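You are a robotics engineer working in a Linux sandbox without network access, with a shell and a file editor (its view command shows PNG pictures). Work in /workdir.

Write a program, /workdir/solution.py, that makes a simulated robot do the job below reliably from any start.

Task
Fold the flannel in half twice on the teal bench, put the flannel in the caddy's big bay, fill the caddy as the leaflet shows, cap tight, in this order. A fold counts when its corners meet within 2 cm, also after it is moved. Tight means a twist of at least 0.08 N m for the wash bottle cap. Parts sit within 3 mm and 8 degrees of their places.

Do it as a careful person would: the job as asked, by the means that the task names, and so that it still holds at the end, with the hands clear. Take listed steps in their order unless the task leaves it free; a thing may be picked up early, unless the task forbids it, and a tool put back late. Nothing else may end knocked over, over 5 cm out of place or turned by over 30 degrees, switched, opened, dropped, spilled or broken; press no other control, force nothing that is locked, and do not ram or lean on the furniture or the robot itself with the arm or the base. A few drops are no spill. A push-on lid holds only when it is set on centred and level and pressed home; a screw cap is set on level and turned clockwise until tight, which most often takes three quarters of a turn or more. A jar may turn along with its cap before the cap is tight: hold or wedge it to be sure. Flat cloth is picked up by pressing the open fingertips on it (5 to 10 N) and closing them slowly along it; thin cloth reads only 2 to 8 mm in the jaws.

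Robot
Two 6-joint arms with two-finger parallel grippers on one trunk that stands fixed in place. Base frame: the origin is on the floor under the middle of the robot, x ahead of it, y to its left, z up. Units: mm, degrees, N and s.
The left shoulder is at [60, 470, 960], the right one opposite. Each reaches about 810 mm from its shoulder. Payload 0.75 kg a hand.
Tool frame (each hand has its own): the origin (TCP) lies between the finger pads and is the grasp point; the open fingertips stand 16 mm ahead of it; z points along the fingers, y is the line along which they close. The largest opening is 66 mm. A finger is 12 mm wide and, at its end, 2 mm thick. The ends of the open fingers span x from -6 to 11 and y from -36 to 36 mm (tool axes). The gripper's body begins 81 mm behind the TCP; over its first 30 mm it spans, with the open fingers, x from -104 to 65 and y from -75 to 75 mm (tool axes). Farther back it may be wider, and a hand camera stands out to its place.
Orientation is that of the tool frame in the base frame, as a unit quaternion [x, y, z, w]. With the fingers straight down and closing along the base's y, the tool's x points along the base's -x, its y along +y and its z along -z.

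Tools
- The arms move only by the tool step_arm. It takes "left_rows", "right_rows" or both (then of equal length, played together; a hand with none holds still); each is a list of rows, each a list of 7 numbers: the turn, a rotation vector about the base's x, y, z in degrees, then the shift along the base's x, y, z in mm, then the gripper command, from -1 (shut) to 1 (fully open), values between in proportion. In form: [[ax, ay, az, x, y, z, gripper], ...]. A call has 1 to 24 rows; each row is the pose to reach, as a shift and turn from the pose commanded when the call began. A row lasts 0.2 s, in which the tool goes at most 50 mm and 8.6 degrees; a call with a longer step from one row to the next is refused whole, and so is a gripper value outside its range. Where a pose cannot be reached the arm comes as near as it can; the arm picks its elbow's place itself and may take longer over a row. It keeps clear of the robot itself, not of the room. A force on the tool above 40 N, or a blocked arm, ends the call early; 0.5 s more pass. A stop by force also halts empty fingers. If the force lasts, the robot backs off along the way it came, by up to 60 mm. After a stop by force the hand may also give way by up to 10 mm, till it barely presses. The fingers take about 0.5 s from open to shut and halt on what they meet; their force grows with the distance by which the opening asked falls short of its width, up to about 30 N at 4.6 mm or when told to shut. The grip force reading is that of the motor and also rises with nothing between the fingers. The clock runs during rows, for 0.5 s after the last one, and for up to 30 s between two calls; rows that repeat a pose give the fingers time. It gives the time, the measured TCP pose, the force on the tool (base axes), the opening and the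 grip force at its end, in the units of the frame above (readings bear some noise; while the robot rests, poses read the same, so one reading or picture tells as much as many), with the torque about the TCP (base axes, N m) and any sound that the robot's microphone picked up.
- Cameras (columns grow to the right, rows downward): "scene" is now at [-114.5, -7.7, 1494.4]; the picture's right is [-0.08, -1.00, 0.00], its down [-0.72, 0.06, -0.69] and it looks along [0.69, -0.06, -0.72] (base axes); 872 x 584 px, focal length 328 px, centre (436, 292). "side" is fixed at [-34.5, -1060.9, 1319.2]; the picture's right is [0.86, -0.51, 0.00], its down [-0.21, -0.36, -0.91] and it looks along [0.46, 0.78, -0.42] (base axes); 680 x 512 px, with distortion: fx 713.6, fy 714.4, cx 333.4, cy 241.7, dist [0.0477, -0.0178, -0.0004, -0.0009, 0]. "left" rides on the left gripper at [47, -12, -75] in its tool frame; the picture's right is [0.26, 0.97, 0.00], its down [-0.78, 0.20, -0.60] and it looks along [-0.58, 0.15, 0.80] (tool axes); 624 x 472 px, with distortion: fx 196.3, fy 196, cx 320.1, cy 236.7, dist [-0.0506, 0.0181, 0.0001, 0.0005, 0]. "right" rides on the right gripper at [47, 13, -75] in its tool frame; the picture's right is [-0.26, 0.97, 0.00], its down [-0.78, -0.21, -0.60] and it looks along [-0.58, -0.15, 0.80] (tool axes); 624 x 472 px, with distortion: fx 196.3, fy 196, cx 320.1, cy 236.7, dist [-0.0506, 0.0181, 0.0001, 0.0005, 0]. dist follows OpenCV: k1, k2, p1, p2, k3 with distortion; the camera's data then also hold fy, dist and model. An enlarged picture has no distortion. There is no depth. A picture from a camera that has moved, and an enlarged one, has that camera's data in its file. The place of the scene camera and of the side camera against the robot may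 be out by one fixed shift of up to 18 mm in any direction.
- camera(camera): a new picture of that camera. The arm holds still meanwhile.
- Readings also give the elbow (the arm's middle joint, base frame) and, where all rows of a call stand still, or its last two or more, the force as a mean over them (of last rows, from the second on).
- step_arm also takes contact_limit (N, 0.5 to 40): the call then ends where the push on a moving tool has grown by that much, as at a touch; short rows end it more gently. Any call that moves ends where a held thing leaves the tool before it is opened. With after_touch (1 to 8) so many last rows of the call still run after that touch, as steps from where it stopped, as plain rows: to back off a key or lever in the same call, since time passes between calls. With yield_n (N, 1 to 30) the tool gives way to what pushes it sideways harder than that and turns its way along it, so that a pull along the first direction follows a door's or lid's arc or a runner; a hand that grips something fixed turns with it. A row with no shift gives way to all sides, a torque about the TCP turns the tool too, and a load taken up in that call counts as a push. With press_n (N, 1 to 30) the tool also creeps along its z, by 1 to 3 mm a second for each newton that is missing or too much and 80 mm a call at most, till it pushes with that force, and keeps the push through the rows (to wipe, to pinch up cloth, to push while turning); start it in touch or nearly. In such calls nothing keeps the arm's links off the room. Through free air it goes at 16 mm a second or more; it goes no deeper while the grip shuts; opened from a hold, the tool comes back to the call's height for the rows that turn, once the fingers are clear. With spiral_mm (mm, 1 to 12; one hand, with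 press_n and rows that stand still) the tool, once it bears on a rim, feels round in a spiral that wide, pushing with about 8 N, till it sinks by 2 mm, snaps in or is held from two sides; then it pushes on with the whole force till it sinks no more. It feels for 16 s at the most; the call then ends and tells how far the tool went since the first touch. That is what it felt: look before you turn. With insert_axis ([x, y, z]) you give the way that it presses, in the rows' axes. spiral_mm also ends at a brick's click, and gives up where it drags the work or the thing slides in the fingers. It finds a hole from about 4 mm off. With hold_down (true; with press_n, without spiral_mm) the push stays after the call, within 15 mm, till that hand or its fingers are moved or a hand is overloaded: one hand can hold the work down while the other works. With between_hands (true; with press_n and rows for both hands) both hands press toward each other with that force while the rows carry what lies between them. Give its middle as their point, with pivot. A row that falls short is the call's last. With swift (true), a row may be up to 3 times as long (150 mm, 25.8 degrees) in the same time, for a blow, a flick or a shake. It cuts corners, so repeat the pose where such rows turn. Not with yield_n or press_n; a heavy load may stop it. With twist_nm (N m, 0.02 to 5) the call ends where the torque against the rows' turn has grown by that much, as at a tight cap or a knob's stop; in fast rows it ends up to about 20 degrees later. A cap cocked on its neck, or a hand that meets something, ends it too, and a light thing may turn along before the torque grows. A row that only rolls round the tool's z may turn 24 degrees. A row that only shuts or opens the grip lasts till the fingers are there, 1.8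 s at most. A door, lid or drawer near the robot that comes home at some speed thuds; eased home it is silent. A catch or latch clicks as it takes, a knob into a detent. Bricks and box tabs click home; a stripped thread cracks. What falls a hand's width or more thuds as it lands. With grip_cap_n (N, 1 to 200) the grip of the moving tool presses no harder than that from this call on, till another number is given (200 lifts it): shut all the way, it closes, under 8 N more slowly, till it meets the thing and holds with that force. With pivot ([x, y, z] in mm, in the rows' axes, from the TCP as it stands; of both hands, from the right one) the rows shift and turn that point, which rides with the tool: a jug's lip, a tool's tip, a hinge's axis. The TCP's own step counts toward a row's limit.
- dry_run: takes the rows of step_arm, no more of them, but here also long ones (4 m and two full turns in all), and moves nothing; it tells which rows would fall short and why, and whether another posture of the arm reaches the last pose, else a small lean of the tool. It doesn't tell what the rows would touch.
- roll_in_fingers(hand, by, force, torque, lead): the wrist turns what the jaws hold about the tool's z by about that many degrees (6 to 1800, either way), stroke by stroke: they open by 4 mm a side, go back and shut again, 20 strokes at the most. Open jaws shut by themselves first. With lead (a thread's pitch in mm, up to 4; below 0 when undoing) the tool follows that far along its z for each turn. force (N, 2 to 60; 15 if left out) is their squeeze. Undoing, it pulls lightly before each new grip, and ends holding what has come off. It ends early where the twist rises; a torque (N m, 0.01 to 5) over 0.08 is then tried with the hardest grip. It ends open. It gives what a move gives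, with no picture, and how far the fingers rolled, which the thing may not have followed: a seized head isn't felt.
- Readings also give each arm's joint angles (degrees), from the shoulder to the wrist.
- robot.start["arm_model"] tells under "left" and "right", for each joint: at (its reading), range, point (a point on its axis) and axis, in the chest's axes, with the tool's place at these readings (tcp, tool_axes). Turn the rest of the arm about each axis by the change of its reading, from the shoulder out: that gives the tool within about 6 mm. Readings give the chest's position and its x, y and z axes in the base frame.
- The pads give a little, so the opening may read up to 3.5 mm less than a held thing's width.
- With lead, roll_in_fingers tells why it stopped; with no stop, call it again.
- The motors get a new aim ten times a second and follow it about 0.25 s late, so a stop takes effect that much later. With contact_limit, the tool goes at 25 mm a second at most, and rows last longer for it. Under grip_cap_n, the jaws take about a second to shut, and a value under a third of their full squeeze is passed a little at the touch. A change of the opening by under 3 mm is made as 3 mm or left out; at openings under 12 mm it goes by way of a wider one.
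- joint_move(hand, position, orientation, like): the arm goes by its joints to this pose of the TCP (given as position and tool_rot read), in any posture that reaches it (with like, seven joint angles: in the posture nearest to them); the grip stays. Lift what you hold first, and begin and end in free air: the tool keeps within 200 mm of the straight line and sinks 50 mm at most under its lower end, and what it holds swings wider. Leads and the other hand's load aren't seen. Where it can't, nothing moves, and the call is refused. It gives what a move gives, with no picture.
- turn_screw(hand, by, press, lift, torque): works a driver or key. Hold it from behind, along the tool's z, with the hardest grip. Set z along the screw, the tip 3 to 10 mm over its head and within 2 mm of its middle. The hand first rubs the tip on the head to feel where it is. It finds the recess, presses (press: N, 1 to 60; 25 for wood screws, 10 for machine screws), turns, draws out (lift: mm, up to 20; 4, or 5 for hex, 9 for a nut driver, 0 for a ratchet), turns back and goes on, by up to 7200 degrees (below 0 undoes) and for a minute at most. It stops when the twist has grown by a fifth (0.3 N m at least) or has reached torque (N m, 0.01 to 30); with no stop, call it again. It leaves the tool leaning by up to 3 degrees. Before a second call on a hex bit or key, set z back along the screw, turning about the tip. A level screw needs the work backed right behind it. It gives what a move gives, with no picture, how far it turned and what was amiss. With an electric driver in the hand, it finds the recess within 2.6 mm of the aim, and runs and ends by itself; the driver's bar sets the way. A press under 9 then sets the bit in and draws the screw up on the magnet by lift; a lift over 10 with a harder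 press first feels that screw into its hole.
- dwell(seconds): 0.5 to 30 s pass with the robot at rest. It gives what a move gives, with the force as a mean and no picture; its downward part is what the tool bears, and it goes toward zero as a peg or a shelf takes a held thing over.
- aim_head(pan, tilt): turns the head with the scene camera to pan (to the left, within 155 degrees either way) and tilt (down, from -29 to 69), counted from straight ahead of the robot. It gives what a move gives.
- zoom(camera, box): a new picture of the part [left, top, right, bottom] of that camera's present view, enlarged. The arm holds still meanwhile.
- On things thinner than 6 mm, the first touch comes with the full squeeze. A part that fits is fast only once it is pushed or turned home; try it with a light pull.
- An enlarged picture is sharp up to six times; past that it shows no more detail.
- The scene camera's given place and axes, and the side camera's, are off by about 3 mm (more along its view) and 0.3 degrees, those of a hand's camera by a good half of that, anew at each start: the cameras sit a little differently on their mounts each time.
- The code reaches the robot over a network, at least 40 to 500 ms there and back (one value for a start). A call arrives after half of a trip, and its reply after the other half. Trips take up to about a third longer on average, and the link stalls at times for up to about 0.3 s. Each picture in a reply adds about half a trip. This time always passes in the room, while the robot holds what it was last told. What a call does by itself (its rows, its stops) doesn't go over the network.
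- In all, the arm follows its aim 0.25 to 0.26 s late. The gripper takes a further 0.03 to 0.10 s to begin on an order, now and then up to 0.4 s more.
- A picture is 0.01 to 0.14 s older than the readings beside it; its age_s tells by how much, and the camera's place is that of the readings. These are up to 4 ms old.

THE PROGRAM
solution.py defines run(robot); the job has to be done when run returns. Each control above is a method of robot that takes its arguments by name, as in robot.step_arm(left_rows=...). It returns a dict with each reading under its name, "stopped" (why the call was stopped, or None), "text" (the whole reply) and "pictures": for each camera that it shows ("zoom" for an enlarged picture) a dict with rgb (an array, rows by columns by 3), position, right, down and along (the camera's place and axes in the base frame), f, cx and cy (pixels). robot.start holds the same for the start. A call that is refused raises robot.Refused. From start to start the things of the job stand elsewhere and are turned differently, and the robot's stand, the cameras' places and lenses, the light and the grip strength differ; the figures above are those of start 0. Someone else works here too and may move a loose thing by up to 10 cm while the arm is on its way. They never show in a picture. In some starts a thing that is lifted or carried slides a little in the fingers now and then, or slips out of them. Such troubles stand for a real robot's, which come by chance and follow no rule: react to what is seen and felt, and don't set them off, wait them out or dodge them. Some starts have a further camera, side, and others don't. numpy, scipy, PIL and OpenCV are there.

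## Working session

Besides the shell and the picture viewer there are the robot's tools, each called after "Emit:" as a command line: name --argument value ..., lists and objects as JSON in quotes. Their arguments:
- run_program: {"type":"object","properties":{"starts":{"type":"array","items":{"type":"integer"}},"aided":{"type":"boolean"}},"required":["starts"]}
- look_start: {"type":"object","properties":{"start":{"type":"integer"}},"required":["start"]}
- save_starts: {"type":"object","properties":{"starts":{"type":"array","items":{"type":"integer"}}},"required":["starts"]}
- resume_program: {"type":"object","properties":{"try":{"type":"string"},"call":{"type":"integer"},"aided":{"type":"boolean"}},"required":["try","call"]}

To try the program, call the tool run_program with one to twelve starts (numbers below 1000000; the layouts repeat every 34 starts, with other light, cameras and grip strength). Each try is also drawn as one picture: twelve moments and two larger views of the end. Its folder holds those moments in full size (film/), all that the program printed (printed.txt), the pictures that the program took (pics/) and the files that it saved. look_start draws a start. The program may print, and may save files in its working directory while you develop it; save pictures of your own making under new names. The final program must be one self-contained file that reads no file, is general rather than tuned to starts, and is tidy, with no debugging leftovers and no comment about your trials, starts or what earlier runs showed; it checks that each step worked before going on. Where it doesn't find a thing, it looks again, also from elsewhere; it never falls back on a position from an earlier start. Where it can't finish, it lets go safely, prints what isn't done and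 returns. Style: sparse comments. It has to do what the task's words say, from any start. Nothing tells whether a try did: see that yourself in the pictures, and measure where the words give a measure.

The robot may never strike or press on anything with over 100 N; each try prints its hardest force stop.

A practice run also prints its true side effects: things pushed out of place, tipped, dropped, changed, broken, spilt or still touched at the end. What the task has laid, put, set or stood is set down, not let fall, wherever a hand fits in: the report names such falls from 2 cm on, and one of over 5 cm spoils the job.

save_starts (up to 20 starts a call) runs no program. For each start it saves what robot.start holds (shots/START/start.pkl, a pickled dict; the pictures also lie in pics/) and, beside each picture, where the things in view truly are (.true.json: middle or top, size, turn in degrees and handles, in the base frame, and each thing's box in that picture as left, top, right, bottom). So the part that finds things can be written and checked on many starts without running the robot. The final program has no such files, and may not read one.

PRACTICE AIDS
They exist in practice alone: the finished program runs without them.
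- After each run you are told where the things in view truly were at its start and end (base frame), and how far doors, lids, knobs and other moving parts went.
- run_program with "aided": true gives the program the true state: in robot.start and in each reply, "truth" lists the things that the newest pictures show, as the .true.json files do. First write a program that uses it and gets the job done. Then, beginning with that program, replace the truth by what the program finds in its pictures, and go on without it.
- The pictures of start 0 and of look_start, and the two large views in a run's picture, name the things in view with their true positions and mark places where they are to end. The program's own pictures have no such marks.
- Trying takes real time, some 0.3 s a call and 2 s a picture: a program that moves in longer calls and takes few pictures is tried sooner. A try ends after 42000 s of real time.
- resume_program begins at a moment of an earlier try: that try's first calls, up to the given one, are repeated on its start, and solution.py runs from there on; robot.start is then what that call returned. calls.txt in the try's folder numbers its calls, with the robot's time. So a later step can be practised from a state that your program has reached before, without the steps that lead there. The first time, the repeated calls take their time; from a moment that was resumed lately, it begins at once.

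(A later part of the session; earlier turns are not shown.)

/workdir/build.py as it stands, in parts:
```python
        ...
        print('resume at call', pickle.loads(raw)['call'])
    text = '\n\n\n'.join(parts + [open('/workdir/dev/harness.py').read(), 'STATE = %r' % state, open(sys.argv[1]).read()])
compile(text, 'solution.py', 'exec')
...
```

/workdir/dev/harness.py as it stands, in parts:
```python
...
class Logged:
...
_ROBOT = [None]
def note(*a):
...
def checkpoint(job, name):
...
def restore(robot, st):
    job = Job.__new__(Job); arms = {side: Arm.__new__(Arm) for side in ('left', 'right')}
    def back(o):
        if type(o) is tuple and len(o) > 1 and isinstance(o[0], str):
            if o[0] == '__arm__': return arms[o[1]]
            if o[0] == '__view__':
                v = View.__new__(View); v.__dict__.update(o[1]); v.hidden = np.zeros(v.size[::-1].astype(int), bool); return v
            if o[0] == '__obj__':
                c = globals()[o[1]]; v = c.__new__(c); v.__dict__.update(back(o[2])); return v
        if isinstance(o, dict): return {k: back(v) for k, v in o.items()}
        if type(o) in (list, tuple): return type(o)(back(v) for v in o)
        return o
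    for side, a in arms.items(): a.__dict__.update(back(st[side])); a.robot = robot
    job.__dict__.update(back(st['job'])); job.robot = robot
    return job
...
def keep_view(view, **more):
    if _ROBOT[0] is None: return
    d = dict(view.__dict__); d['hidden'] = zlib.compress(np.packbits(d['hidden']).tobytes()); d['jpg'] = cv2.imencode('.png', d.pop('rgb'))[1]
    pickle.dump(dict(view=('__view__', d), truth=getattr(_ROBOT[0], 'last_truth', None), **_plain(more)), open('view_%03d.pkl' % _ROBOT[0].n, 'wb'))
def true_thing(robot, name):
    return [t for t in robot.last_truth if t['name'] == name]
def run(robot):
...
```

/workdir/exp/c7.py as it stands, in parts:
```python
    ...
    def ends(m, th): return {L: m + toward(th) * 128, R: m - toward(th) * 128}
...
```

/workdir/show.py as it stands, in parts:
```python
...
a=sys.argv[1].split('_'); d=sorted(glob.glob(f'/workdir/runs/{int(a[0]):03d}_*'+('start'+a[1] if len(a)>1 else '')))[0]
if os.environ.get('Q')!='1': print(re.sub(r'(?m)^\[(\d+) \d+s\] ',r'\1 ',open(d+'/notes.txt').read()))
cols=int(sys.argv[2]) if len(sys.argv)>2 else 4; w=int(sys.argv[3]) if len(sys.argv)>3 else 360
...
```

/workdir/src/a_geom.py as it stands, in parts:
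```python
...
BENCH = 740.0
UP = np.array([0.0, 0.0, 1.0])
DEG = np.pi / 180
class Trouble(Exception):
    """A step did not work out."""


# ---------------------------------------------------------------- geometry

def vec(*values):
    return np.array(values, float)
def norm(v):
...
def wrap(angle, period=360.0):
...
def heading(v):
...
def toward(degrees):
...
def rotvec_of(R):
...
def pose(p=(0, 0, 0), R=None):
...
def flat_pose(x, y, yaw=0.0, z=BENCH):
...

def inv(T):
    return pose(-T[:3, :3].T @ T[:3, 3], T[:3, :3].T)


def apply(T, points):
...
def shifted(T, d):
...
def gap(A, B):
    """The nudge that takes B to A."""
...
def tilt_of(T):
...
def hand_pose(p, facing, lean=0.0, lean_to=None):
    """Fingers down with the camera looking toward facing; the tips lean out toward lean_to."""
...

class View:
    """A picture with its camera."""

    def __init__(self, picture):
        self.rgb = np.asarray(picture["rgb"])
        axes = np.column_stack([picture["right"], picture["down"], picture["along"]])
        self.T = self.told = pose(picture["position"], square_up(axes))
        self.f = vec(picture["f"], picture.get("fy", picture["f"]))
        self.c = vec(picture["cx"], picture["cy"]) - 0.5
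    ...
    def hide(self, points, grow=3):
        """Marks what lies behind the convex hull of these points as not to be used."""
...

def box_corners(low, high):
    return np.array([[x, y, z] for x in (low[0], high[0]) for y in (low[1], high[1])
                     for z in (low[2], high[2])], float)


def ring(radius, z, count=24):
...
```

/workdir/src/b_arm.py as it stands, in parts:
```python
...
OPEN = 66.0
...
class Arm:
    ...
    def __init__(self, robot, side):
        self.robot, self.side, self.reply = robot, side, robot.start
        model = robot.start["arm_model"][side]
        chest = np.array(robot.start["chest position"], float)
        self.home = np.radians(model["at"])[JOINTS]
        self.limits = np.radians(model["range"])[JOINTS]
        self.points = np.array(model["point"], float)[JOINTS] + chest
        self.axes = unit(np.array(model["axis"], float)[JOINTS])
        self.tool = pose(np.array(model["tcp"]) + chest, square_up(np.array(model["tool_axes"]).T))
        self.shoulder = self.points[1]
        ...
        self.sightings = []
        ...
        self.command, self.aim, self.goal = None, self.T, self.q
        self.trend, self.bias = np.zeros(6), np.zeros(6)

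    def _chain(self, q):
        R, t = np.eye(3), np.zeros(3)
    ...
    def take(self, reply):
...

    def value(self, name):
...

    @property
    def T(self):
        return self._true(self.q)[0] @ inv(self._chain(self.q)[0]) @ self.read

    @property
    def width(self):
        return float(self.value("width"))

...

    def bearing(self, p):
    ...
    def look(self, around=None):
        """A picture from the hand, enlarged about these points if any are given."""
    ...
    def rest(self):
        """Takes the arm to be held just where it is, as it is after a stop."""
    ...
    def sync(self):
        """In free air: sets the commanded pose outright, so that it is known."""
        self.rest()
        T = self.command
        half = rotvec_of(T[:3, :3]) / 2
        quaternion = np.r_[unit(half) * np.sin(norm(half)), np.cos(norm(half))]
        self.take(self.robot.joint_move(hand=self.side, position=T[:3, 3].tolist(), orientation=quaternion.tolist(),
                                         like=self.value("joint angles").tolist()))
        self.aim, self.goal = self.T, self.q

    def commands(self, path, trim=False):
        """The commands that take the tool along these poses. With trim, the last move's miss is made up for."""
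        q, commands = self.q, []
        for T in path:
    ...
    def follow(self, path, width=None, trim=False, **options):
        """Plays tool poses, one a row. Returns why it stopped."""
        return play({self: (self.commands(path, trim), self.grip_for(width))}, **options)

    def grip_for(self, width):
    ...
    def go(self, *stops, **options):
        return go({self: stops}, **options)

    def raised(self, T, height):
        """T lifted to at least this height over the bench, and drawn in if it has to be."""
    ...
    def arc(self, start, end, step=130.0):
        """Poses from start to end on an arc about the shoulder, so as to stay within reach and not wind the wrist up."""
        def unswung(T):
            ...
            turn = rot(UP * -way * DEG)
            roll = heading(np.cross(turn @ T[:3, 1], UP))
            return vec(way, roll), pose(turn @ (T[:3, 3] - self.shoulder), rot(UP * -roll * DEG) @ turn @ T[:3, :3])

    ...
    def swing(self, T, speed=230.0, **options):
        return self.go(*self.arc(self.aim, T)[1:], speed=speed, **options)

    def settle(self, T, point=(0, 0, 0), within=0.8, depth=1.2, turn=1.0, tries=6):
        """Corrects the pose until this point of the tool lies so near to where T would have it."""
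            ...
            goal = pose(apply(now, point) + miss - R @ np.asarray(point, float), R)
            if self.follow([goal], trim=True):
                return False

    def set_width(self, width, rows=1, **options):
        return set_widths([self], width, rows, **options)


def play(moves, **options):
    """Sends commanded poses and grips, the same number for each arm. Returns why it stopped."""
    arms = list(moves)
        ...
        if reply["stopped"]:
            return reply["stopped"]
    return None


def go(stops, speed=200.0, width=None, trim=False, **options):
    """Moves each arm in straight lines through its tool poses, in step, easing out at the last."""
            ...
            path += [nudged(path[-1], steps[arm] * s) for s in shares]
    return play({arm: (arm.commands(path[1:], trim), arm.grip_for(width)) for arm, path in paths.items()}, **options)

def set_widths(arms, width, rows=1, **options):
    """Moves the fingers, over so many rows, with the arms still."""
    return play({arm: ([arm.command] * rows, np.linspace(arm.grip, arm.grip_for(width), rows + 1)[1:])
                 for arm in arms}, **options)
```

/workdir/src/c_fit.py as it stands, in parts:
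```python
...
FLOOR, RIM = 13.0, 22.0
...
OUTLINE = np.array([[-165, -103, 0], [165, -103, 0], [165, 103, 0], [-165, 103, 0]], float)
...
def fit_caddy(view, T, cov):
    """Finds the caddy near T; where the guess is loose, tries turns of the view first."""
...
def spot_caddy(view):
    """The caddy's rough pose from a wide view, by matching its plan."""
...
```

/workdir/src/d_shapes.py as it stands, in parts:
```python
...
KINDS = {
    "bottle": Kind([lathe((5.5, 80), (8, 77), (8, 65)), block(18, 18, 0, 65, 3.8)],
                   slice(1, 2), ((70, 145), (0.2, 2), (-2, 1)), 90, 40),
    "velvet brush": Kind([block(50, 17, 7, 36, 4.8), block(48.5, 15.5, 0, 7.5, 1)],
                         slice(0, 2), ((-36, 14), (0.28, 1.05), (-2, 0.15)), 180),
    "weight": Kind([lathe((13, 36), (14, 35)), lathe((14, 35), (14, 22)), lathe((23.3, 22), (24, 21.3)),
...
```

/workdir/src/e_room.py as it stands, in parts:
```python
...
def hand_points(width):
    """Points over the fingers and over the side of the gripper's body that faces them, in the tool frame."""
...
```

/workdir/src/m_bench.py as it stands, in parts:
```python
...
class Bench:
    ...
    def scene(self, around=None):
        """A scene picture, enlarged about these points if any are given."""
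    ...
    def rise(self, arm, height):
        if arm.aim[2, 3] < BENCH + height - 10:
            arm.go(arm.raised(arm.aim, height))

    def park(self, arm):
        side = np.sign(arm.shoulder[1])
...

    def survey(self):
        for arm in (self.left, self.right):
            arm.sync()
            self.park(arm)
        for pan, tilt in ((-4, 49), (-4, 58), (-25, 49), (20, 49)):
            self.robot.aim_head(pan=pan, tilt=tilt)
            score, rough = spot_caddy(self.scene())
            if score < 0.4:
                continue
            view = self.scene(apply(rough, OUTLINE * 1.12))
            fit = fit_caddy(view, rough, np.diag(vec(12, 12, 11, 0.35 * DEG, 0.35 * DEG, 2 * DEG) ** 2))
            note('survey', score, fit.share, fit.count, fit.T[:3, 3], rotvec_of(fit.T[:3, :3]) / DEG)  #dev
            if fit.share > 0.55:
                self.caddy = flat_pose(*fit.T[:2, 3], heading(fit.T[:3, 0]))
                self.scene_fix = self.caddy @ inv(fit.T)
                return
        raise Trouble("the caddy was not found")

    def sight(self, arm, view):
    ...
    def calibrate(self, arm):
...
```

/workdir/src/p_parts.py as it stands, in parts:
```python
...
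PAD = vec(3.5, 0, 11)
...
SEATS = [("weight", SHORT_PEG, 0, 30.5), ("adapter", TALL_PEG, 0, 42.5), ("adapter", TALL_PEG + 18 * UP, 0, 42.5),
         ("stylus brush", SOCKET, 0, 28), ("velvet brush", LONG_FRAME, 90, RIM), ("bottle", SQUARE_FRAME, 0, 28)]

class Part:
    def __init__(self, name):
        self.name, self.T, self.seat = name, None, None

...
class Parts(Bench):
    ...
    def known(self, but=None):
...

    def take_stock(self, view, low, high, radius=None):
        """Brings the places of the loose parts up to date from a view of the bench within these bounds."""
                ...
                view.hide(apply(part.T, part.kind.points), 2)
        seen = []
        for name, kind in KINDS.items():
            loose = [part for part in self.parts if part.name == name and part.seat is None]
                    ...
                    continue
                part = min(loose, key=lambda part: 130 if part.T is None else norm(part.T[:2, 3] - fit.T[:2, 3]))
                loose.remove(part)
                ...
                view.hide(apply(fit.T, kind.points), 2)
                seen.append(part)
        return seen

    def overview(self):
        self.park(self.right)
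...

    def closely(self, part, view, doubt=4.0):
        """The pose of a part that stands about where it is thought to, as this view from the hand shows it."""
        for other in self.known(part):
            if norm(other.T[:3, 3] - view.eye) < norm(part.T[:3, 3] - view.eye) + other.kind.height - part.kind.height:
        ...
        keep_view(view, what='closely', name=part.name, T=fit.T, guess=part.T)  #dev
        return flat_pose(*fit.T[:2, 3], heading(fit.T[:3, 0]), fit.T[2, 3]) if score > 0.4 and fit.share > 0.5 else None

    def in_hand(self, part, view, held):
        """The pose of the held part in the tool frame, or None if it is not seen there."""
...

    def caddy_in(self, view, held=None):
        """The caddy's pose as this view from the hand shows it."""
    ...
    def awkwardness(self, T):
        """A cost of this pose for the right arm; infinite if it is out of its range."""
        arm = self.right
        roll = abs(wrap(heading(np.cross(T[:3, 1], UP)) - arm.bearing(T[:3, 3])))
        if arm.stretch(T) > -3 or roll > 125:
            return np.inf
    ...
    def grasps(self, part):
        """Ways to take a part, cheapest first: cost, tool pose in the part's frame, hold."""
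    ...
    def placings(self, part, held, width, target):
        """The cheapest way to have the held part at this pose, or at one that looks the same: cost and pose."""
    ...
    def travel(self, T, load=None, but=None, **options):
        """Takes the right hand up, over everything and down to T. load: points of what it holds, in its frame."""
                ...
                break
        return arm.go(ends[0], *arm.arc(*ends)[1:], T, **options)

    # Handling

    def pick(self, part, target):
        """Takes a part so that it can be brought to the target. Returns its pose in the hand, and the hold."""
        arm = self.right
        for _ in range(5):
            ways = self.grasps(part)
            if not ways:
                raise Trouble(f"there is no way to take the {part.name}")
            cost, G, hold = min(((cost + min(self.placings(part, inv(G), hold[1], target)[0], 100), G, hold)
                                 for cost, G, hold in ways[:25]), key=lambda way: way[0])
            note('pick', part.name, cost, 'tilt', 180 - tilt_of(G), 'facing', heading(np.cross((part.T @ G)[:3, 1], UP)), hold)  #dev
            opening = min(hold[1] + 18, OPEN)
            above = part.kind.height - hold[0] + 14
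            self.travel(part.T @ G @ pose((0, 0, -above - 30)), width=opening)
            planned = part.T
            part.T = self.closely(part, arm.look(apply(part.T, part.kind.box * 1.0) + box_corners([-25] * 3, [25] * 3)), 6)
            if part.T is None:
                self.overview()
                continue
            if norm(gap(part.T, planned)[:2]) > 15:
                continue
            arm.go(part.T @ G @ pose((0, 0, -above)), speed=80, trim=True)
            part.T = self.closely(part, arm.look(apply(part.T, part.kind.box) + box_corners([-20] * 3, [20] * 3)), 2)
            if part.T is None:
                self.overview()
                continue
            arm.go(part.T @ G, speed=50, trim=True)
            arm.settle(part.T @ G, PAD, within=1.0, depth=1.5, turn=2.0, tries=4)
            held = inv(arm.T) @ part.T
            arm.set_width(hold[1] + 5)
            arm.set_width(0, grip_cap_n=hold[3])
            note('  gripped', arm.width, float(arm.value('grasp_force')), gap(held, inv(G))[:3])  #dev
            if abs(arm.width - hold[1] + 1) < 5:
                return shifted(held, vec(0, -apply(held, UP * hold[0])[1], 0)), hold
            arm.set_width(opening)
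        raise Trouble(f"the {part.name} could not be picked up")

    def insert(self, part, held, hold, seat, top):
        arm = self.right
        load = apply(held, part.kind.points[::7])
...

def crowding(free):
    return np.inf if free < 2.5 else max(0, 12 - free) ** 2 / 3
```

```bash
cd /workdir && python3 - <<'EOF'
s=open('src/a_geom.py').read()
s=s.replace('''    """A step did not work out."""
''','''    """A step did not work out."""


class Stopped(Trouble):
    """A move ended early: the hand met something or lost what it held."""
''')
s=s.replace('''def inv(T):''','''def levelled(T):
    return flat_pose(*T[:2, 3], heading(T[:3, 0]), T[2, 3])


def inv(T):''')
s=s.replace('''def box_corners(low, high):''','''def widened(points, margin):
    return box_corners(points.min(0) - margin, points.max(0) + margin)


def box_corners(low, high):''')
open('src/a_geom.py','w').write(s)

s=open('src/b_arm.py').read()
s=s.replace('''        self.trend, self.bias = np.zeros(6), np.zeros(6)

    def _chain''','''        self.trend, self.bias, self.adrift = np.zeros(6), np.zeros(6), True

    def _chain''')
s=s.replace('''        self.trend, self.bias = np.zeros(6), np.zeros(6)
        self.command, self.aim, self.goal''','''        self.trend, self.bias, self.adrift = np.zeros(6), np.zeros(6), True
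        self.command, self.aim, self.goal''')
s=s.replace('''        """In free air: sets the commanded pose outright, so that it is known."""
        self.rest()
''','''        """In free air: sets the commanded pose outright, if a stop has left it unknown."""
        if not self.adrift:
            return
        self.rest()
''')
s=s.replace('''        self.take(self.robot.joint_move(hand=self.side, position=T[:3, 3].tolist(), orientation=quaternion.tolist(),
                                         like=self.value("joint angles").tolist()))
        self.aim, self.goal = self.T, self.q
''','''        try:
            self.take(self.robot.joint_move(hand=self.side, position=T[:3, 3].tolist(), orientation=quaternion.tolist(),
                                             like=self.value("joint angles").tolist()))
        except self.robot.Refused:
            return
        self.aim, self.goal, self.adrift = self.T, self.q, False
''')
s=s.replace('''        """Plays tool poses, one a row. Returns why it stopped."""
        return play(''','''        """Plays tool poses, one a row."""
        play(''')
s=s.replace("        return go({self: stops}, **options)","        go({self: stops}, **options)")
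s=s.replace("        return self.go(*self.arc(self.aim, T)[1:], speed=speed, **options)","        self.go(*self.arc(self.aim, T)[1:], speed=speed, **options)")
s=s.replace('''            if self.follow([goal], trim=True):
                return False
''','''            self.follow([goal], trim=True)
''')
s=s.replace("        return set_widths([self], width, rows, **options)","        set_widths([self], width, rows, **options)")
s=s.replace('''the same number for each arm. Returns why it stopped."""''','''the same number for each arm."""''')
s=s.replace('''            return reply["stopped"]
    return None
''','''            raise Stopped(reply["stopped"])
''')
s=s.replace('''    return play({arm: (arm.commands(path[1:], trim)''','''    play({arm: (arm.commands(path[1:], trim)''')
s=s.replace('''    return play({arm: ([arm.command] * rows, np.linspace(arm.grip, arm.grip_for(width), rows + 1)[1:])
                 for arm in arms}, **options)''','''    play({arm: ([arm.command] * rows, np.linspace(arm.grip, arm.grip_for(width), rows + 1)[1:])
          for arm in arms}, **options)''')
s=s.replace('''    @property
    def width(self):''','''    @property
    def facing(self):
        return facing_of(self.aim)

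    @property
    def width(self):''')
s=s.replace("roll = heading(np.cross(turn @ T[:3, 1], UP))","roll = wrap(facing_of(T) - way)")
open('src/b_arm.py','w').write(s)

s=open('src/a_geom.py').read()
s=s.replace('''class View:''','''def facing_of(T):
    return heading(np.cross(T[:3, 1], UP))


class View:''')
open('src/a_geom.py','w').write(s)

s=open('src/m_bench.py').read()
s=s.replace('''            arm.go(arm.raised(arm.aim, height))
''','''            arm.go(arm.raised(arm.aim, height))
        arm.sync()
''')
s=s.replace('''    def survey(self):
        for arm in (self.left, self.right):
            arm.sync()
            self.park(arm)
        for pan, tilt in ((-4, 49), (-4, 58), (-25, 49), (20, 49)):
            self.robot.aim_head(pan=pan, tilt=tilt)
            score, rough = spot_caddy(self.scene())
            if score < 0.4:
                continue
            view = self.scene(apply(rough, OUTLINE * 1.12))
            fit = fit_caddy(view, rough, np.diag(vec(12, 12, 11, 0.35 * DEG, 0.35 * DEG, 2 * DEG) ** 2))
            note('survey', score, fit.share, fit.count, fit.T[:3, 3], rotvec_of(fit.T[:3, :3]) / DEG)  #dev
            if fit.share > 0.55:
                self.caddy = flat_pose(*fit.T[:2, 3], heading(fit.T[:3, 0]))
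                self.scene_fix = self.caddy @ inv(fit.T)
                return
        raise Trouble("the caddy was not found")
''','''    def find_caddy(self):
        """Finds the caddy with the scene camera; the first sight of it fixes that camera's place."""
        for arm in (self.left, self.right):
            arm.sync()
            self.park(arm)
        first = self.caddy is None
        doubt = vec(12, 12, 11, 0.35 * DEG, 0.35 * DEG, 2 * DEG) if first else vec(8, 8, 1, 0.2 * DEG, 0.2 * DEG, 2 * DEG)
        for pan, tilt in ((-4, 49), (-4, 58), (-25, 49), (20, 49)):
            self.robot.aim_head(pan=pan, tilt=tilt)
            score, rough = spot_caddy(self.scene())
            if score < 0.25:
                continue
            fit = fit_caddy(self.scene(apply(rough, OUTLINE * 1.12)), rough, np.diag(doubt ** 2))
            note('survey', score, fit.share, fit.count, fit.T[:3, 3], rotvec_of(fit.T[:3, :3]) / DEG)  #dev
            if fit.share > (0.55 if first else 0.4):
                self.caddy = flat_pose(*fit.T[:2, 3], heading(fit.T[:3, 0]))
                if first:
                    self.scene_fix = self.caddy @ inv(fit.T)
                return
        raise Trouble("the caddy was not found")
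''')
open('src/m_bench.py','w').write(s)

s=open('src/p_parts.py').read()
s=s.replace("key=lambda part: 130 if part.T is None","key=lambda part: 25 if part.T is None")
a=s.index("    def overview(self):"); b=s.index("    def closely(")
s=s[:a]+'''    def outlooks(self, near=None):
        """Views of the bench, with their bounds: from the hand about a place, from the head, then from all over."""
        arm = self.right
        low, high = self.caddy[:3, 3] + vec(-220, -520, 0), self.caddy[:3, 3] + vec(330, -40, 0)
        spots = [low + (high - low) * vec(a, b, 0) for a, b in ((0.6, 0.75), (0.25, 0.75), (0.25, 0.3), (0.7, 0.3))]
        for spot in ([] if near is None else [near]) + [None] + spots + [self.caddy[:3, 3]]:
            if spot is None:
                self.park(arm)
                yield self.scene(box_corners(low, high + 40 * UP)), low, high
                continue
            way, far = arm.bearing(spot), norm((spot - arm.shoulder)[:2])
            p = arm.shoulder + toward(way) * np.clip(far + 10, 260, 560)
            self.travel(hand_pose(vec(*p[:2], BENCH + 160), way, np.clip((far - 480) / 6, 0, 40)), width=OPEN)
            yield arm.look(), spot - 150, spot + 150

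    def search(self, wanted, near=None):
        """Looks about until these parts are found. Returns whether they are."""
        for view, low, high in self.outlooks(near):
            keep_view(view, what='search', low=low, high=high)  #dev
            self.take_stock(view, low, high)
            if all(part.T is not None for part in wanted):
                return True
        return False

'''+s[b:]
s=s.replace("    def take_stock(self, view, low, high, radius=None):","    def take_stock(self, view, low, high):")
s=s.replace("        seen = []\n        for name, kind in KINDS.items():","        for name, kind in KINDS.items():")
s=s.replace("                seen.append(part)\n        return seen\n","")
s=s.replace('''    def closely(self, part, view, doubt=4.0):
        """The pose of a part that stands about where it is thought to, as this view from the hand shows it."""
''','''    def closely(self, part, doubt, view=None):
        """The pose of a part that is about where it is thought to be, as the hand sees it; else None."""
        view = view or self.right.look(widened(apply(part.T, part.kind.box), 18 + doubt))
''')
s=s.replace("return flat_pose(*fit.T[:2, 3], heading(fit.T[:3, 0]), fit.T[2, 3]) if score > 0.4 and fit.share > 0.5 else None","return levelled(fit.T) if score > 0.35 and fit.share > 0.5 else None")
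s=s.replace("def caddy_in(self, view, held=None):","def caddy_in(self, view):")
s=s.replace("roll = abs(wrap(heading(np.cross(T[:3, 1], UP)) - arm.bearing(T[:3, 3])))","roll = abs(wrap(facing_of(T) - arm.bearing(T[:3, 3])))")
s=s.replace('''        arm = self.right
        points = hand_points(arm.width) if load''','''        arm = self.right
        arm.sync()
        points = hand_points(arm.width) if load''')
s=s.replace("        return arm.go(ends[0], *arm.arc(*ends)[1:], T, **options)","        arm.go(ends[0], *arm.arc(*ends)[1:], T, **options)")
a=s.index("    # Handling"); b=s.index("def crowding")
s=s[:a]+'''    # Handling

    def pick(self, part, target):
        """Takes a part so that it can be brought to the target. Returns its pose in the hand, and the hold."""
        arm, near = self.right, None
        for _ in range(6):
            if part.T is None and not self.search([part], near):
                raise Trouble(f"the {part.name} was not found")
            ways = self.grasps(part)
            if not ways:
                raise Trouble(f"there is no way to take the {part.name}")
            cost, G, hold = min(((cost + min(self.placings(part, inv(G), hold[1], target)[0], 100), G, hold)
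                                 for cost, G, hold in ways[:25]), key=lambda way: way[0])
            note('pick', part.name, cost, 'tilt', 180 - tilt_of(G), 'facing', facing_of(part.T @ G), hold)  #dev
            opening, above, near = min(hold[1] + 18, OPEN), part.kind.height - hold[0] + 14, part.T[:3, 3]
            self.travel(part.T @ G @ pose((0, 0, -above - 30)), width=opening)
            part.T = self.closely(part, 6)
            if part.T is None or norm((part.T[:3, 3] - near)[:2]) > 15:
                continue
            arm.go(part.T @ G @ pose((0, 0, -above)), speed=80, trim=True)
            part.T = self.closely(part, 2)
            if part.T is None:
                continue
            arm.go(part.T @ G, speed=50, trim=True)
            arm.settle(part.T @ G, PAD, within=1.2, depth=1.5, turn=2.0, tries=4)
            held = inv(arm.T) @ part.T
            arm.set_width(hold[1] + 5)
            arm.set_width(0, grip_cap_n=hold[3])
            note('  gripped', arm.width, float(arm.value('grasp_force')), gap(held, inv(G))[:3])  #dev
            if abs(arm.width - hold[1] + 1) < 4:
                return shifted(held, vec(0, -apply(held, UP * hold[0])[1], 0)), hold
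            self.let_go(part, hold)
        raise Trouble(f"the {part.name} could not be picked up")

    def let_go(self, part, hold):
        arm = self.right
        arm.set_width(min(hold[1] + 9, OPEN))
        arm.go(arm.aim @ pose((0, 0, -(part.kind.height - hold[0] + 25))), speed=60)

    def insert(self, part, held, hold, seat, top):
        """Brings the held part over its seat, lowers it and lets go, once it has gone in."""
        arm, kind = self.right, part.kind
        target = self.placings(part, held, hold[1], self.caddy @ seat)[1]
        seat = inv(self.caddy) @ target
        over = top - seat[2, 3]
        part.T = None
        arm.go(arm.raised(arm.aim, arm.aim[2, 3] - BENCH + 15), speed=50)
        self.travel(shifted(target, UP * (over + 12)) @ inv(held), apply(held, kind.points[::7]), speed=130)
        for attempt in range(8):
            view = arm.look(np.r_[apply(arm.T @ held, kind.box), apply(target, ring(80, 0))])
            seen = self.in_hand(part, view, held)
            held = held if seen is None else seen
            view.hide(apply(view.tool @ held, kind.points), 5)
            caddy = self.caddy_in(view)
            target = (self.caddy if caddy is None else caddy) @ seat
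            foot, ready = held[:3, 3], shifted(target, UP * (over + 3)) @ inv(held)
            arm.go(ready, speed=40, trim=True)
            arm.settle(ready, foot, within=1.0, depth=1.5, turn=1.2)
            arm.go(shifted(target, UP * max(over - 8, -1)) @ inv(held), speed=25, trim=True)
            miss = apply(arm.T, foot) - target[:3, 3]
            note('  entered', miss, over, arm.value('wrist_force'))  #dev
            if miss[2] < over - 4:
                arm.go(shifted(target, -2 * UP) @ inv(held), speed=35)
                note('  down', apply(arm.T, foot) - target[:3, 3], arm.value('wrist_force'))  #dev
                if apply(arm.T, foot)[2] - target[2, 3] < 4:
                    part.seat = seat
                    return self.let_go(part, hold)
            arm.go(shifted(target, UP * (over + 7)) @ inv(held), speed=40)
        raise Trouble(f"the {part.name} does not go into its place")

    def seated(self, part):
        """How far over its seat the part is seen to stand; None if it is not seen there."""
        self.known()
        view = self.right.look(np.r_[apply(part.T, part.kind.box), apply(self.caddy @ part.seat, ring(80, 0))])
        caddy = self.caddy_in(copy.copy(view))
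        part.T = (self.caddy if caddy is None else caddy) @ part.seat
        planned, seen = part.T, self.closely(part, 2, view)
        if seen is None or norm((seen - planned)[:2, 3]) > 3:
            return None
        return seen[2, 3] - planned[2, 3]

    def put(self, name, seat, top):
        part = min((part for part in self.parts if part.name == name and part.seat is None), key=lambda part: part.T is None)
        for _ in range(5):
            try:
                held, hold = self.pick(part, self.caddy @ seat)
                self.insert(part, held, hold, seat, top)
            except Stopped as stop:
                note('STOPPED', name, stop)  #dev
                raise
            rise = self.seated(part)
            note('SEATED', name, rise)  #dev
            if rise is not None and abs(rise) < 3.5:
                return part
            self.known()
            part.seat = None
        raise Trouble(f"the {name} could not be put in its place")

    # The cap

    def twist(self, cap, by, step):
        """Grips the cap from above and turns it clockwise. Returns after how many degrees it resisted, or None."""
        arm = self.right
        middle = apply(cap.T, 8 * UP)
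        way = arm.bearing(middle)

        def at(turn):
            return hand_pose(middle, way + turn) @ pose((-1.5, 0, -PAD[2]))

        turns = np.arange(by / 2, -by / 2 - 0.1, -step)
        arm.go(*(at(turn) for turn in np.linspace(wrap(arm.facing - way), turns[0], 4)[1:]), width=42, speed=120)
        arm.settle(at(turns[0]), PAD, within=1.0, depth=1.5, turn=1.2)
        arm.set_width(32)
        arm.set_width(0, grip_cap_n=19)
        resisted = None
        try:
            if abs(arm.width - 25.5) < 3:
                arm.follow([at(turn) for turn in turns[1:]], twist_nm=0.12)
        except Stopped as stop:
            if "twist" in str(stop):
                resisted = turns[0] - wrap(arm.facing - way)
        note('  twist', by, resisted, arm.width, arm.value('wrist_torque'), arm.value('wrist_force'))  #dev
        arm.set_width(42)
        arm.sync()
        return resisted

    def screw_down(self, cap):
        """Turns the cap until it is down on the bottle and twice in a row resists the twist."""
        arm, resisted = self.right, None
        self.known()
        arm.go(hand_pose(apply(cap.T, 45 * UP), arm.facing), width=42, speed=80)
        for _ in range(14):
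            rise = self.seated(cap)
            if rise is None:
                return False
            cap.T = shifted(cap.T, rise * UP)
            firm = resisted is not None
            resisted = self.twist(cap, *((40, 2.5) if firm else (230, 4.8)))
            note('CAP', rise, firm, resisted, [(t['yaw'], t['foot_top_z'][0], t['centre']) for n in ('wash bottle cap', 'record wash bottle') for t in true_thing(self.robot, n)])  #dev
            if firm and resisted is not None and resisted < 15:
                arm.go(shifted(arm.aim, 40 * UP), speed=60)
                return rise < -CAP_TRAVEL / 2
        return False

    def fill(self):
        self.search(self.parts)
        for name, at, yaw, top in SEATS:
            bottle = self.put(name, pose(at) @ flat_pose(0, 0, yaw, 0), top)
            checkpoint(self, 'part%d' % sum(p.seat is not None for p in self.parts))  #dev
        cap = self.put("cap", bottle.seat @ pose((0, 0, CAP_ON)), FLOOR + bottle.kind.height)
        checkpoint(self, 'capon')  #dev
        if not self.screw_down(cap):
            raise Trouble("the cap is not screwed tight")


'''+s[b:]
s=s.replace('''

class Part:''','''CAP_ON, CAP_TRAVEL = 72.0, 6.0


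class Part:''',1)
open('src/p_parts.py','w').write(s)

s=open('dev/harness.py').read()
s=s.replace("for side, a in arms.items(): a.__dict__.update(back(st[side])); a.robot = robot","for side, a in arms.items(): a.adrift = False; a.__dict__.update(back(st[side])); a.robot = robot")
s=s.replace("return [t for t in robot.last_truth if t['name'] == name]","return [t for t in robot.__dict__.get('last_truth', []) if t['name'] == name]")
s=s.replace("truth=getattr(_ROBOT[0], 'last_truth', None)","truth=_ROBOT[0].__dict__.get('last_truth')")
open('dev/harness.py','w').write(s)
EOF
cat > exp/q5.py <<'EOF'
def experiment(job):
    job.find_caddy(); job.calibrate(job.right); checkpoint(job, 'cal')
    try:
        job.fill()
    except Trouble as t:
        note('TROUBLE', t); job.right.look(); job.robot.dwell(seconds=2)
        if job.right.width > 5 and job.right.grip < 0: return
    job.park(job.right)
    job.scene(job.caddy[:3, 3] + box_corners((-200, -400, 0), (200, 110, 0)))
EOF
./build.py exp/q5.py
```

```text
1516 lines
```

Emit:
run_program --starts '[5,14]' --aided true

```text
start 5: the program ran to its end; ended at 420 s after 286 calls; force stops 0; side effects: none; picture: runs/035_start5/film.png
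truly, at the start (base frame, mm): flannel middle [511.0, 173.0, 741.0], its own corners [[325.0, 294.0, 741.0], [388.0, -1.0, 741.0], [686.0, 56.0, 741.0], [624.0, 352.0, 743.0]], 100% lying open; teal bench top [670.0, -20.0, 740.0], turned -90.0 degrees; caddy's big bay top [601.0, -170.0, 748.0], turned -90.0 degrees; velvet record brush middle [376.0, -417.0, 758.0], turned 109.0 degrees; record wash bottle middle [774.0, -379.0, 780.0], turned -127.0 degrees; record weight middle [617.0, -405.0, 758.0], turned -59.0 degrees; spindle adapter middle [705.0, -390.0, 749.0], turned -115.0 degrees; spindle adapter middle [484.0, -492.0, 749.0], turned -58.0 degrees; stylus brush middle [503.0, -429.0, 760.0], turned -48.0 degrees; wash bottle cap middle [541.0, -359.0, 749.0], turned -131.0 degrees; record care caddy middle [535.0, -170.0, 761.0], turned -90.0 degrees
truly, at the end (base frame, mm): flannel middle [511.0, 173.0, 741.0], its own corners [[325.0, 294.0, 741.0], [388.0, -1.0, 741.0], [686.0, 56.0, 741.0], [624.0, 352.0, 743.0]], 100% lying open; teal bench top [670.0, -20.0, 740.0], turned -90.0 degrees; caddy's big bay top [602.0, -170.0, 748.0], turned -90.0 degrees; velvet record brush middle [406.0, -134.0, 772.0], turned -90.0 degrees; record wash bottle middle [408.0, -233.0, 794.0], turned -89.0 degrees; record weight middle [468.0, -109.0, 772.0], turned -16.0 degrees; spindle adapter middle [468.0, -173.0, 781.0], turned -85.0 degrees; spindle adapter middle [467.0, -174.0, 763.0], turned -58.0 degrees; stylus brush middle [473.0, -234.0, 774.0], turned -17.0 degrees; wash bottle cap middle [408.0, -233.0, 829.0], turned -115.0 degrees; brush stand middle [645.0, -335.0, 749.0], turned -180.0 degrees; record care caddy middle [535.0, -170.0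, 761.0], turned -90.0 degrees

start 14: the program ran to its end; ended at 513 s after 269 calls; force stops 0; side effects: none; picture: runs/035_start14/film.png
truly, at the start (base frame, mm): flannel middle [460.0, 183.0, 741.0], its own corners [[253.0, 264.0, 741.0], [375.0, -12.0, 741.0], [655.0, 105.0, 744.0], [534.0, 381.0, 743.0]], 100% lying open; teal bench top [570.0, -20.0, 740.0], turned -90.0 degrees; caddy's big bay top [501.0, -170.0, 748.0], turned -90.0 degrees; velvet record brush middle [311.0, -475.0, 758.0], turned -177.0 degrees; record wash bottle middle [419.0, -541.0, 780.0], turned 42.0 degrees; record weight middle [484.0, -365.0, 758.0], turned -95.0 degrees; spindle adapter middle [546.0, -468.0, 749.0], turned 155.0 degrees; spindle adapter middle [284.0, -338.0, 749.0], turned -162.0 degrees; stylus brush middle [744.0, -343.0, 760.0], turned -31.0 degrees; wash bottle cap middle [661.0, -367.0, 749.0], turned 115.0 degrees; record care caddy middle [435.0, -170.0, 761.0], turned -90.0 degrees; brush stand middle [545.0, -335.0, 749.0], turned -180.0 degrees
truly, at the end (base frame, mm): flannel middle [460.0, 183.0, 741.0], its own corners [[253.0, 264.0, 741.0], [375.0, -12.0, 741.0], [655.0, 105.0, 744.0], [534.0, 381.0, 743.0]], 100% lying open; teal bench top [570.0, -20.0, 740.0], turned -90.0 degrees; caddy's big bay top [502.0, -170.0, 748.0], turned -90.0 degrees; velvet record brush middle [305.0, -134.0, 772.0], turned -90.0 degrees; record wash bottle middle [308.0, -233.0, 794.0], turned 179.0 degrees; record weight middle [368.0, -109.0, 772.0], turned -65.0 degrees; spindle adapter middle [367.0, -174.0, 781.0], turned -163.0 degrees; spindle adapter middle [367.0, -173.0, 763.0], turned -148.0 degrees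; stylus brush middle [374.0, -234.0, 774.0], turned -17.0 degrees; wash bottle cap middle [308.0, -233.0, 829.0], turned 145.0 degrees; brush stand middle [545.0, -335.0, 749.0], turned -180.0 degrees; record care caddy middle [435.0, -170.0, 761.0], turned -90.0 degrees
```

```bash
cd /workdir && cat > dev/sum.py <<'EOF'
#!/usr/bin/env python3
"""sum.py RUN : compact summary of the parts phase for each start"""
import sys,glob,re
for d in sorted(glob.glob('/workdir/runs/%03d_*'%int(sys.argv[1]))):
    out=[]; L=open(d+'/notes.txt').read().split('\n')
    num=lambda s:[float(x) for x in re.findall(r'-?\d+\.?\d*',s)]
    for l in L:
        m=re.match(r'\[(\d+) (\d+)s\] +(.*)',l)
        if not m:
            if 'Error' in l or 'line' in l: out.append('\n'+l)
            continue
        n,t,s=m.groups()
        if s.startswith('pick'): out.append('\n %s %s t%d'%(n,s.split()[1],num(s[s.index('tilt'):])[0]))
        elif s.startswith(('closely','in hand')):
            v=num(s)
            if v[1]<.6 or v[0]<.45 or (s.startswith('in') and max(map(abs,v[3:9]))>3): out.append('[%s %s %.2f %.2f %s]'%(n,s[:2],v[0],v[1],' '.join('%.0f'%x for x in v[3:9])))
        elif s.startswith('caddy'):
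            v=num(s)
            if v[0]<.65 or v[1]<70: out.append('[%s caddy %.2f %d]'%(n,v[0],v[1]))
        elif s.startswith('entered'): v=num(s); out.append('e(%.1f %.1f %.0f/%.0f)'%tuple(v[:4]))
        elif s.startswith('down'): out.append('d%.1f'%num(s)[2])
        elif s.startswith('SEATED'): out.append('S'+s.split()[-1])
        elif s.startswith('twist'): w=s.split(); out.append('tw(%s %s T%.2f)'%(w[1],w[2],num(s[s.index('['):])[2]))
        elif s.startswith('CAP'): out.append('h'+s.split()[1])
        elif s.startswith(('STOP','TROUBLE','SOUND','END','Trace')) and 'twist at' not in s: out.append('<%s %s>'%(n,s[:90]))
    print(d.split('/')[-1],' '.join(out))
EOF
python3 dev/sum.py 35; grep -E "CAP|twist" runs/035_start14/notes.txt | cut -c1-190
```

```text
035_start14 
 20 weight t0 e(0.8 1.1 11/18) d-0.1 S-2.33 
 38 adapter t0 e(0.8 0.9 22/30) d-1.0 S-0.79 
 54 adapter t0 [56 cl 0.00 0.00 0 0 0 0 0 0] 
 58 adapter t0 e(0.8 -0.2 3/12) d-0.7 S-0.36 
 74 stylus t42 e(-0.5 0.5 8/15) d-0.6 S-0.61 
 96 velvet t0 e(0.2 -1.5 3/9) d2.7 S0.65 
 117 bottle t0 [128 in 0.43 0.74 -0 -0 0 -0 0 0] e(-0.1 -0.1 7/15) d-0.8 S0.41 
 134 cap t8 e(-0.3 0.5 0/8) d0.1 S2.36 tw(230 None T0.16) h2.25 tw(230 None T0.06) h-0.51 tw(230 None T0.13) h-2.25 <183 STOP stopped in row 11 (right hand): the torque grew by the amount asked; the commanded po> tw(230 None T-0.04) h-3.65 <190 STOP stopped in row 3 (right hand): the torque grew by the amount asked; the commanded pos> tw(230 None T-0.07) h-4.15 <199 STOP stopped in row 3 (right hand): the torque grew by the amount asked; the commanded pos> tw(230 None T-0.04) h-3.91 <207 STOP stopped in row 3 (right hand): the torque grew by the amount asked; the commanded pos> tw(230 None T-0.08) h-3.82 <215 STOP stopped in row 5 (right hand): the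 torque grew by the amount asked; the commanded pos> tw(230 None T-0.04) h-3.97 <225 STOP stopped in row 4 (right hand): the torque grew by the amount asked; the commanded pos> tw(230 None T-0.04) h-3.95 <232 STOP stopped in row 3 (right hand): the torque grew by the amount asked; the commanded pos> tw(230 None T-0.07) h-3.96 <239 STOP stopped in row 3 (right hand): the torque grew by the amount asked; the commanded pos> tw(230 None T-0.02) h-3.83 <246 STOP stopped in row 5 (right hand): the torque grew by the amount asked; the commanded pos> tw(230 None T-0.07) h-3.82 <253 STOP stopped in row 4 (right hand): the torque grew by the amount asked; the commanded pos> tw(230 None T-0.02) h-4.00 <262 STOP stopped in row 5 (right hand): the torque grew by the amount asked; the commanded pos> tw(230 None T-0.03) h-4.01 <264 TROUBLE the cap is not screwed tight> <269 END wall 596.00 cpu 26.33>
035_start5 
 22 weight t0 e(2.4 2.9 17/18) e(-0.3 -0.9 10/18) d-0.3 S-2.16 
 49 adapter t0 e(1.5 0.1 26/30) e(0.2 -0.0 21/30) d-1.1 S-0.59 
 70 adapter t16 e(1.2 0.3 6/12) d-0.5 S-0.39 
 87 stylus t0 e(-0.5 -0.5 6/15) d-0.9 S1.03 
 108 velvet t0 e(0.4 -0.6 0/9) d-0.7 S0.79 
 128 bottle t42 e(0.7 -1.8 9/15) d-1.2 S-0.05 
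 150 cap t0 e(0.1 -0.8 1/8) d1.4 S2.78 tw(230 None T0.09) h2.76 tw(230 None T0.08) h-0.53 tw(230 None T0.14) h-2.17 <200 STOP stopped in row 14 (right hand): the torque grew by the amount asked; the commanded po> tw(230 None T-0.08) h-3.99 <207 STOP stopped in row 5 (right hand): the torque grew by the amount asked; the commanded pos> tw(230 None T-0.08) h-3.04 <215 STOP stopped in row 4 (right hand): the torque grew by the amount asked; the commanded pos> tw(230 None T0.00) h-3.62 <224 STOP stopped in row 4 (right hand): the torque grew by the amount asked; the commanded pos> tw(230 None T-0.05) h-3.87 <231 STOP stopped in row 4 (right hand): the torque grew by the amount asked; the commanded pos> tw(230 None T-0.01) h-3.96 <240 STOP stopped in row 5 (right hand): the torque grew by the amount asked; the commanded pos> tw(230 None T-0.07) h-3.96 <247 STOP stopped in row 5 (right hand): the torque grew by the amount asked; the commanded pos> tw(230 None T-0.04) h-3.94 <255 STOP stopped in row 4 (right hand): the torque grew by the amount asked; the commanded pos> tw(230 None T-0.03) h-3.90 <262 STOP stopped in row 4 (right hand): the torque grew by the amount asked; the commanded pos> tw(230 None T-0.06) h-3.99 <271 STOP stopped in row 4 (right hand): the torque grew by the amount asked; the commanded pos> tw(230 None T-0.05) h-3.83 <279 STOP stopped in row 5 (right hand): the torque grew by the amount asked; the commanded pos> tw(230 None T-0.14) h-3.95 <281 TROUBLE the cap is not screwed tight> <286 END wall 547.33 cpu 28.27>
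[159 296s]   twist 230 None 26.20 [ 0.12 -0.1   0.16] [-0.2  1.1  0.2]
[160 298s] CAP 2.25 False None [(-79.0, 825.0, [308.0, -234.0, 834.0]), (-180.0, 754.0, [308.0, -234.0, 794.0])]
[167 329s]   twist 230 None 26.20 [ 0.11 -0.08  0.06] [2.7 1.8 0.1]
[168 330s] CAP -0.51 False None [(55.0, 823.0, [308.0, -234.0, 832.0]), (179.0, 754.0, [308.0, -234.0, 794.0])]
[175 361s]   twist 230 None 25.50 [ 0.08 -0.01  0.13] [ 3.4  3.7 -0.1]
[176 363s] CAP -2.25 False None [(-170.0, 821.0, [308.0, -234.0, 830.0]), (178.0, 754.0, [308.0, -234.0, 794.0])]
[183 382s]   twist 230 None 25.50 [-0.14 -0.04 -0.04] [0.2 0.  2. ]
[185 385s] CAP -3.65 False None [(148.0, 821.0, [308.0, -234.0, 830.0]), (180.0, 754.0, [308.0, -234.0, 794.0])]
[190 394s]   twist 230 None 25.80 [-0.08  0.02 -0.07] [0.1 1.7 0.2]
[192 396s] CAP -4.15 False None [(147.0, 820.0, [308.0, -234.0, 829.0]), (-179.0, 754.0, [308.0, -234.0, 794.0])]
[199 406s]   twist 230 None 25.80 [-0.12 -0.01 -0.04] [-0.3  1.   1.9]
[201 408s] CAP -3.91 False None [(145.0, 820.0, [308.0, -234.0, 829.0]), (179.0, 754.0, [308.0, -234.0, 794.0])]
[207 417s]   twist 230 None 25.80 [-0.13 -0.05 -0.08] [-0.6  0.7  1.5]
[209 419s] CAP -3.82 False None [(146.0, 820.0, [308.0, -233.0, 829.0]), (-179.0, 754.0, [308.0, -233.0, 794.0])]
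[215 428s]   twist 230 None 25.80 [-0.12  0.02 -0.04] [ 0.   1.1 -0.7]
[217 431s] CAP -3.97 False None [(145.0, 820.0, [308.0, -234.0, 829.0]), (179.0, 754.0, [308.0, -234.0, 794.0])]
[225 443s]   twist 230 None 25.20 [-0.16  0.04 -0.04] [ 1.8  0.8 -0.2]
[227 445s] CAP -3.95 False None [(145.0, 820.0, [308.0, -234.0, 829.0]), (179.0, 754.0, [308.0, -234.0, 794.0])]
[232 453s]   twist 230 None 25.80 [-0.11  0.   -0.07] [0.  0.3 1.3]
[234 455s] CAP -3.96 False None [(146.0, 820.0, [308.0, -234.0, 829.0]), (-180.0, 754.0, [308.0, -234.0, 794.0])]
[239 462s]   twist 230 None 25.80 [-0.09  0.03 -0.02] [0.4 0.5 0.7]
[241 464s] CAP -3.83 False None [(145.0, 820.0, [308.0, -233.0, 829.0]), (179.0, 754.0, [308.0, -233.0, 794.0])]
[246 473s]   twist 230 None 25.80 [-0.08  0.01 -0.07] [0.1 1.  1.1]
[248 476s] CAP -3.82 False None [(144.0, 820.0, [308.0, -234.0, 829.0]), (179.0, 754.0, [308.0, -234.0, 794.0])]
[253 484s]   twist 230 None 25.80 [-0.11  0.01 -0.02] [1.1 0.9 0.8]
[255 486s] CAP -4.00 False None [(145.0, 820.0, [308.0, -234.0, 829.0]), (179.0, 754.0, [308.0, -234.0, 794.0])]
[262 498s]   twist 230 None 25.80 [-0.08  0.   -0.03] [-0.3  1.3  0.2]
[264 500s] CAP -4.01 False None [(145.0, 820.0, [308.0, -233.0, 829.0]), (179.0, 754.0, [308.0, -233.0, 794.0])]
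```

```bash
cd /workdir && python3 - <<'EOF'
s=open('src/p_parts.py').read()
s=s.replace('if "twist" in str(stop):','if "torque" in str(stop):')
s=s.replace("CAP_ON, CAP_TRAVEL = 72.0, 6.0","CAP_ON, CAP_TRAVEL = 73.0, 6.0")
s=s.replace("if rise is not None and abs(rise) < 3.5:","if rise is not None and -6 < rise < 3.5:")
open('src/p_parts.py','w').write(s)
s=open('dev/sum.py').read()
s=s.replace("'twist at' not in s","'torque grew' not in s")
open('dev/sum.py','w').write(s)
EOF
./build.py exp/q5.py
```

```text
1516 lines
```

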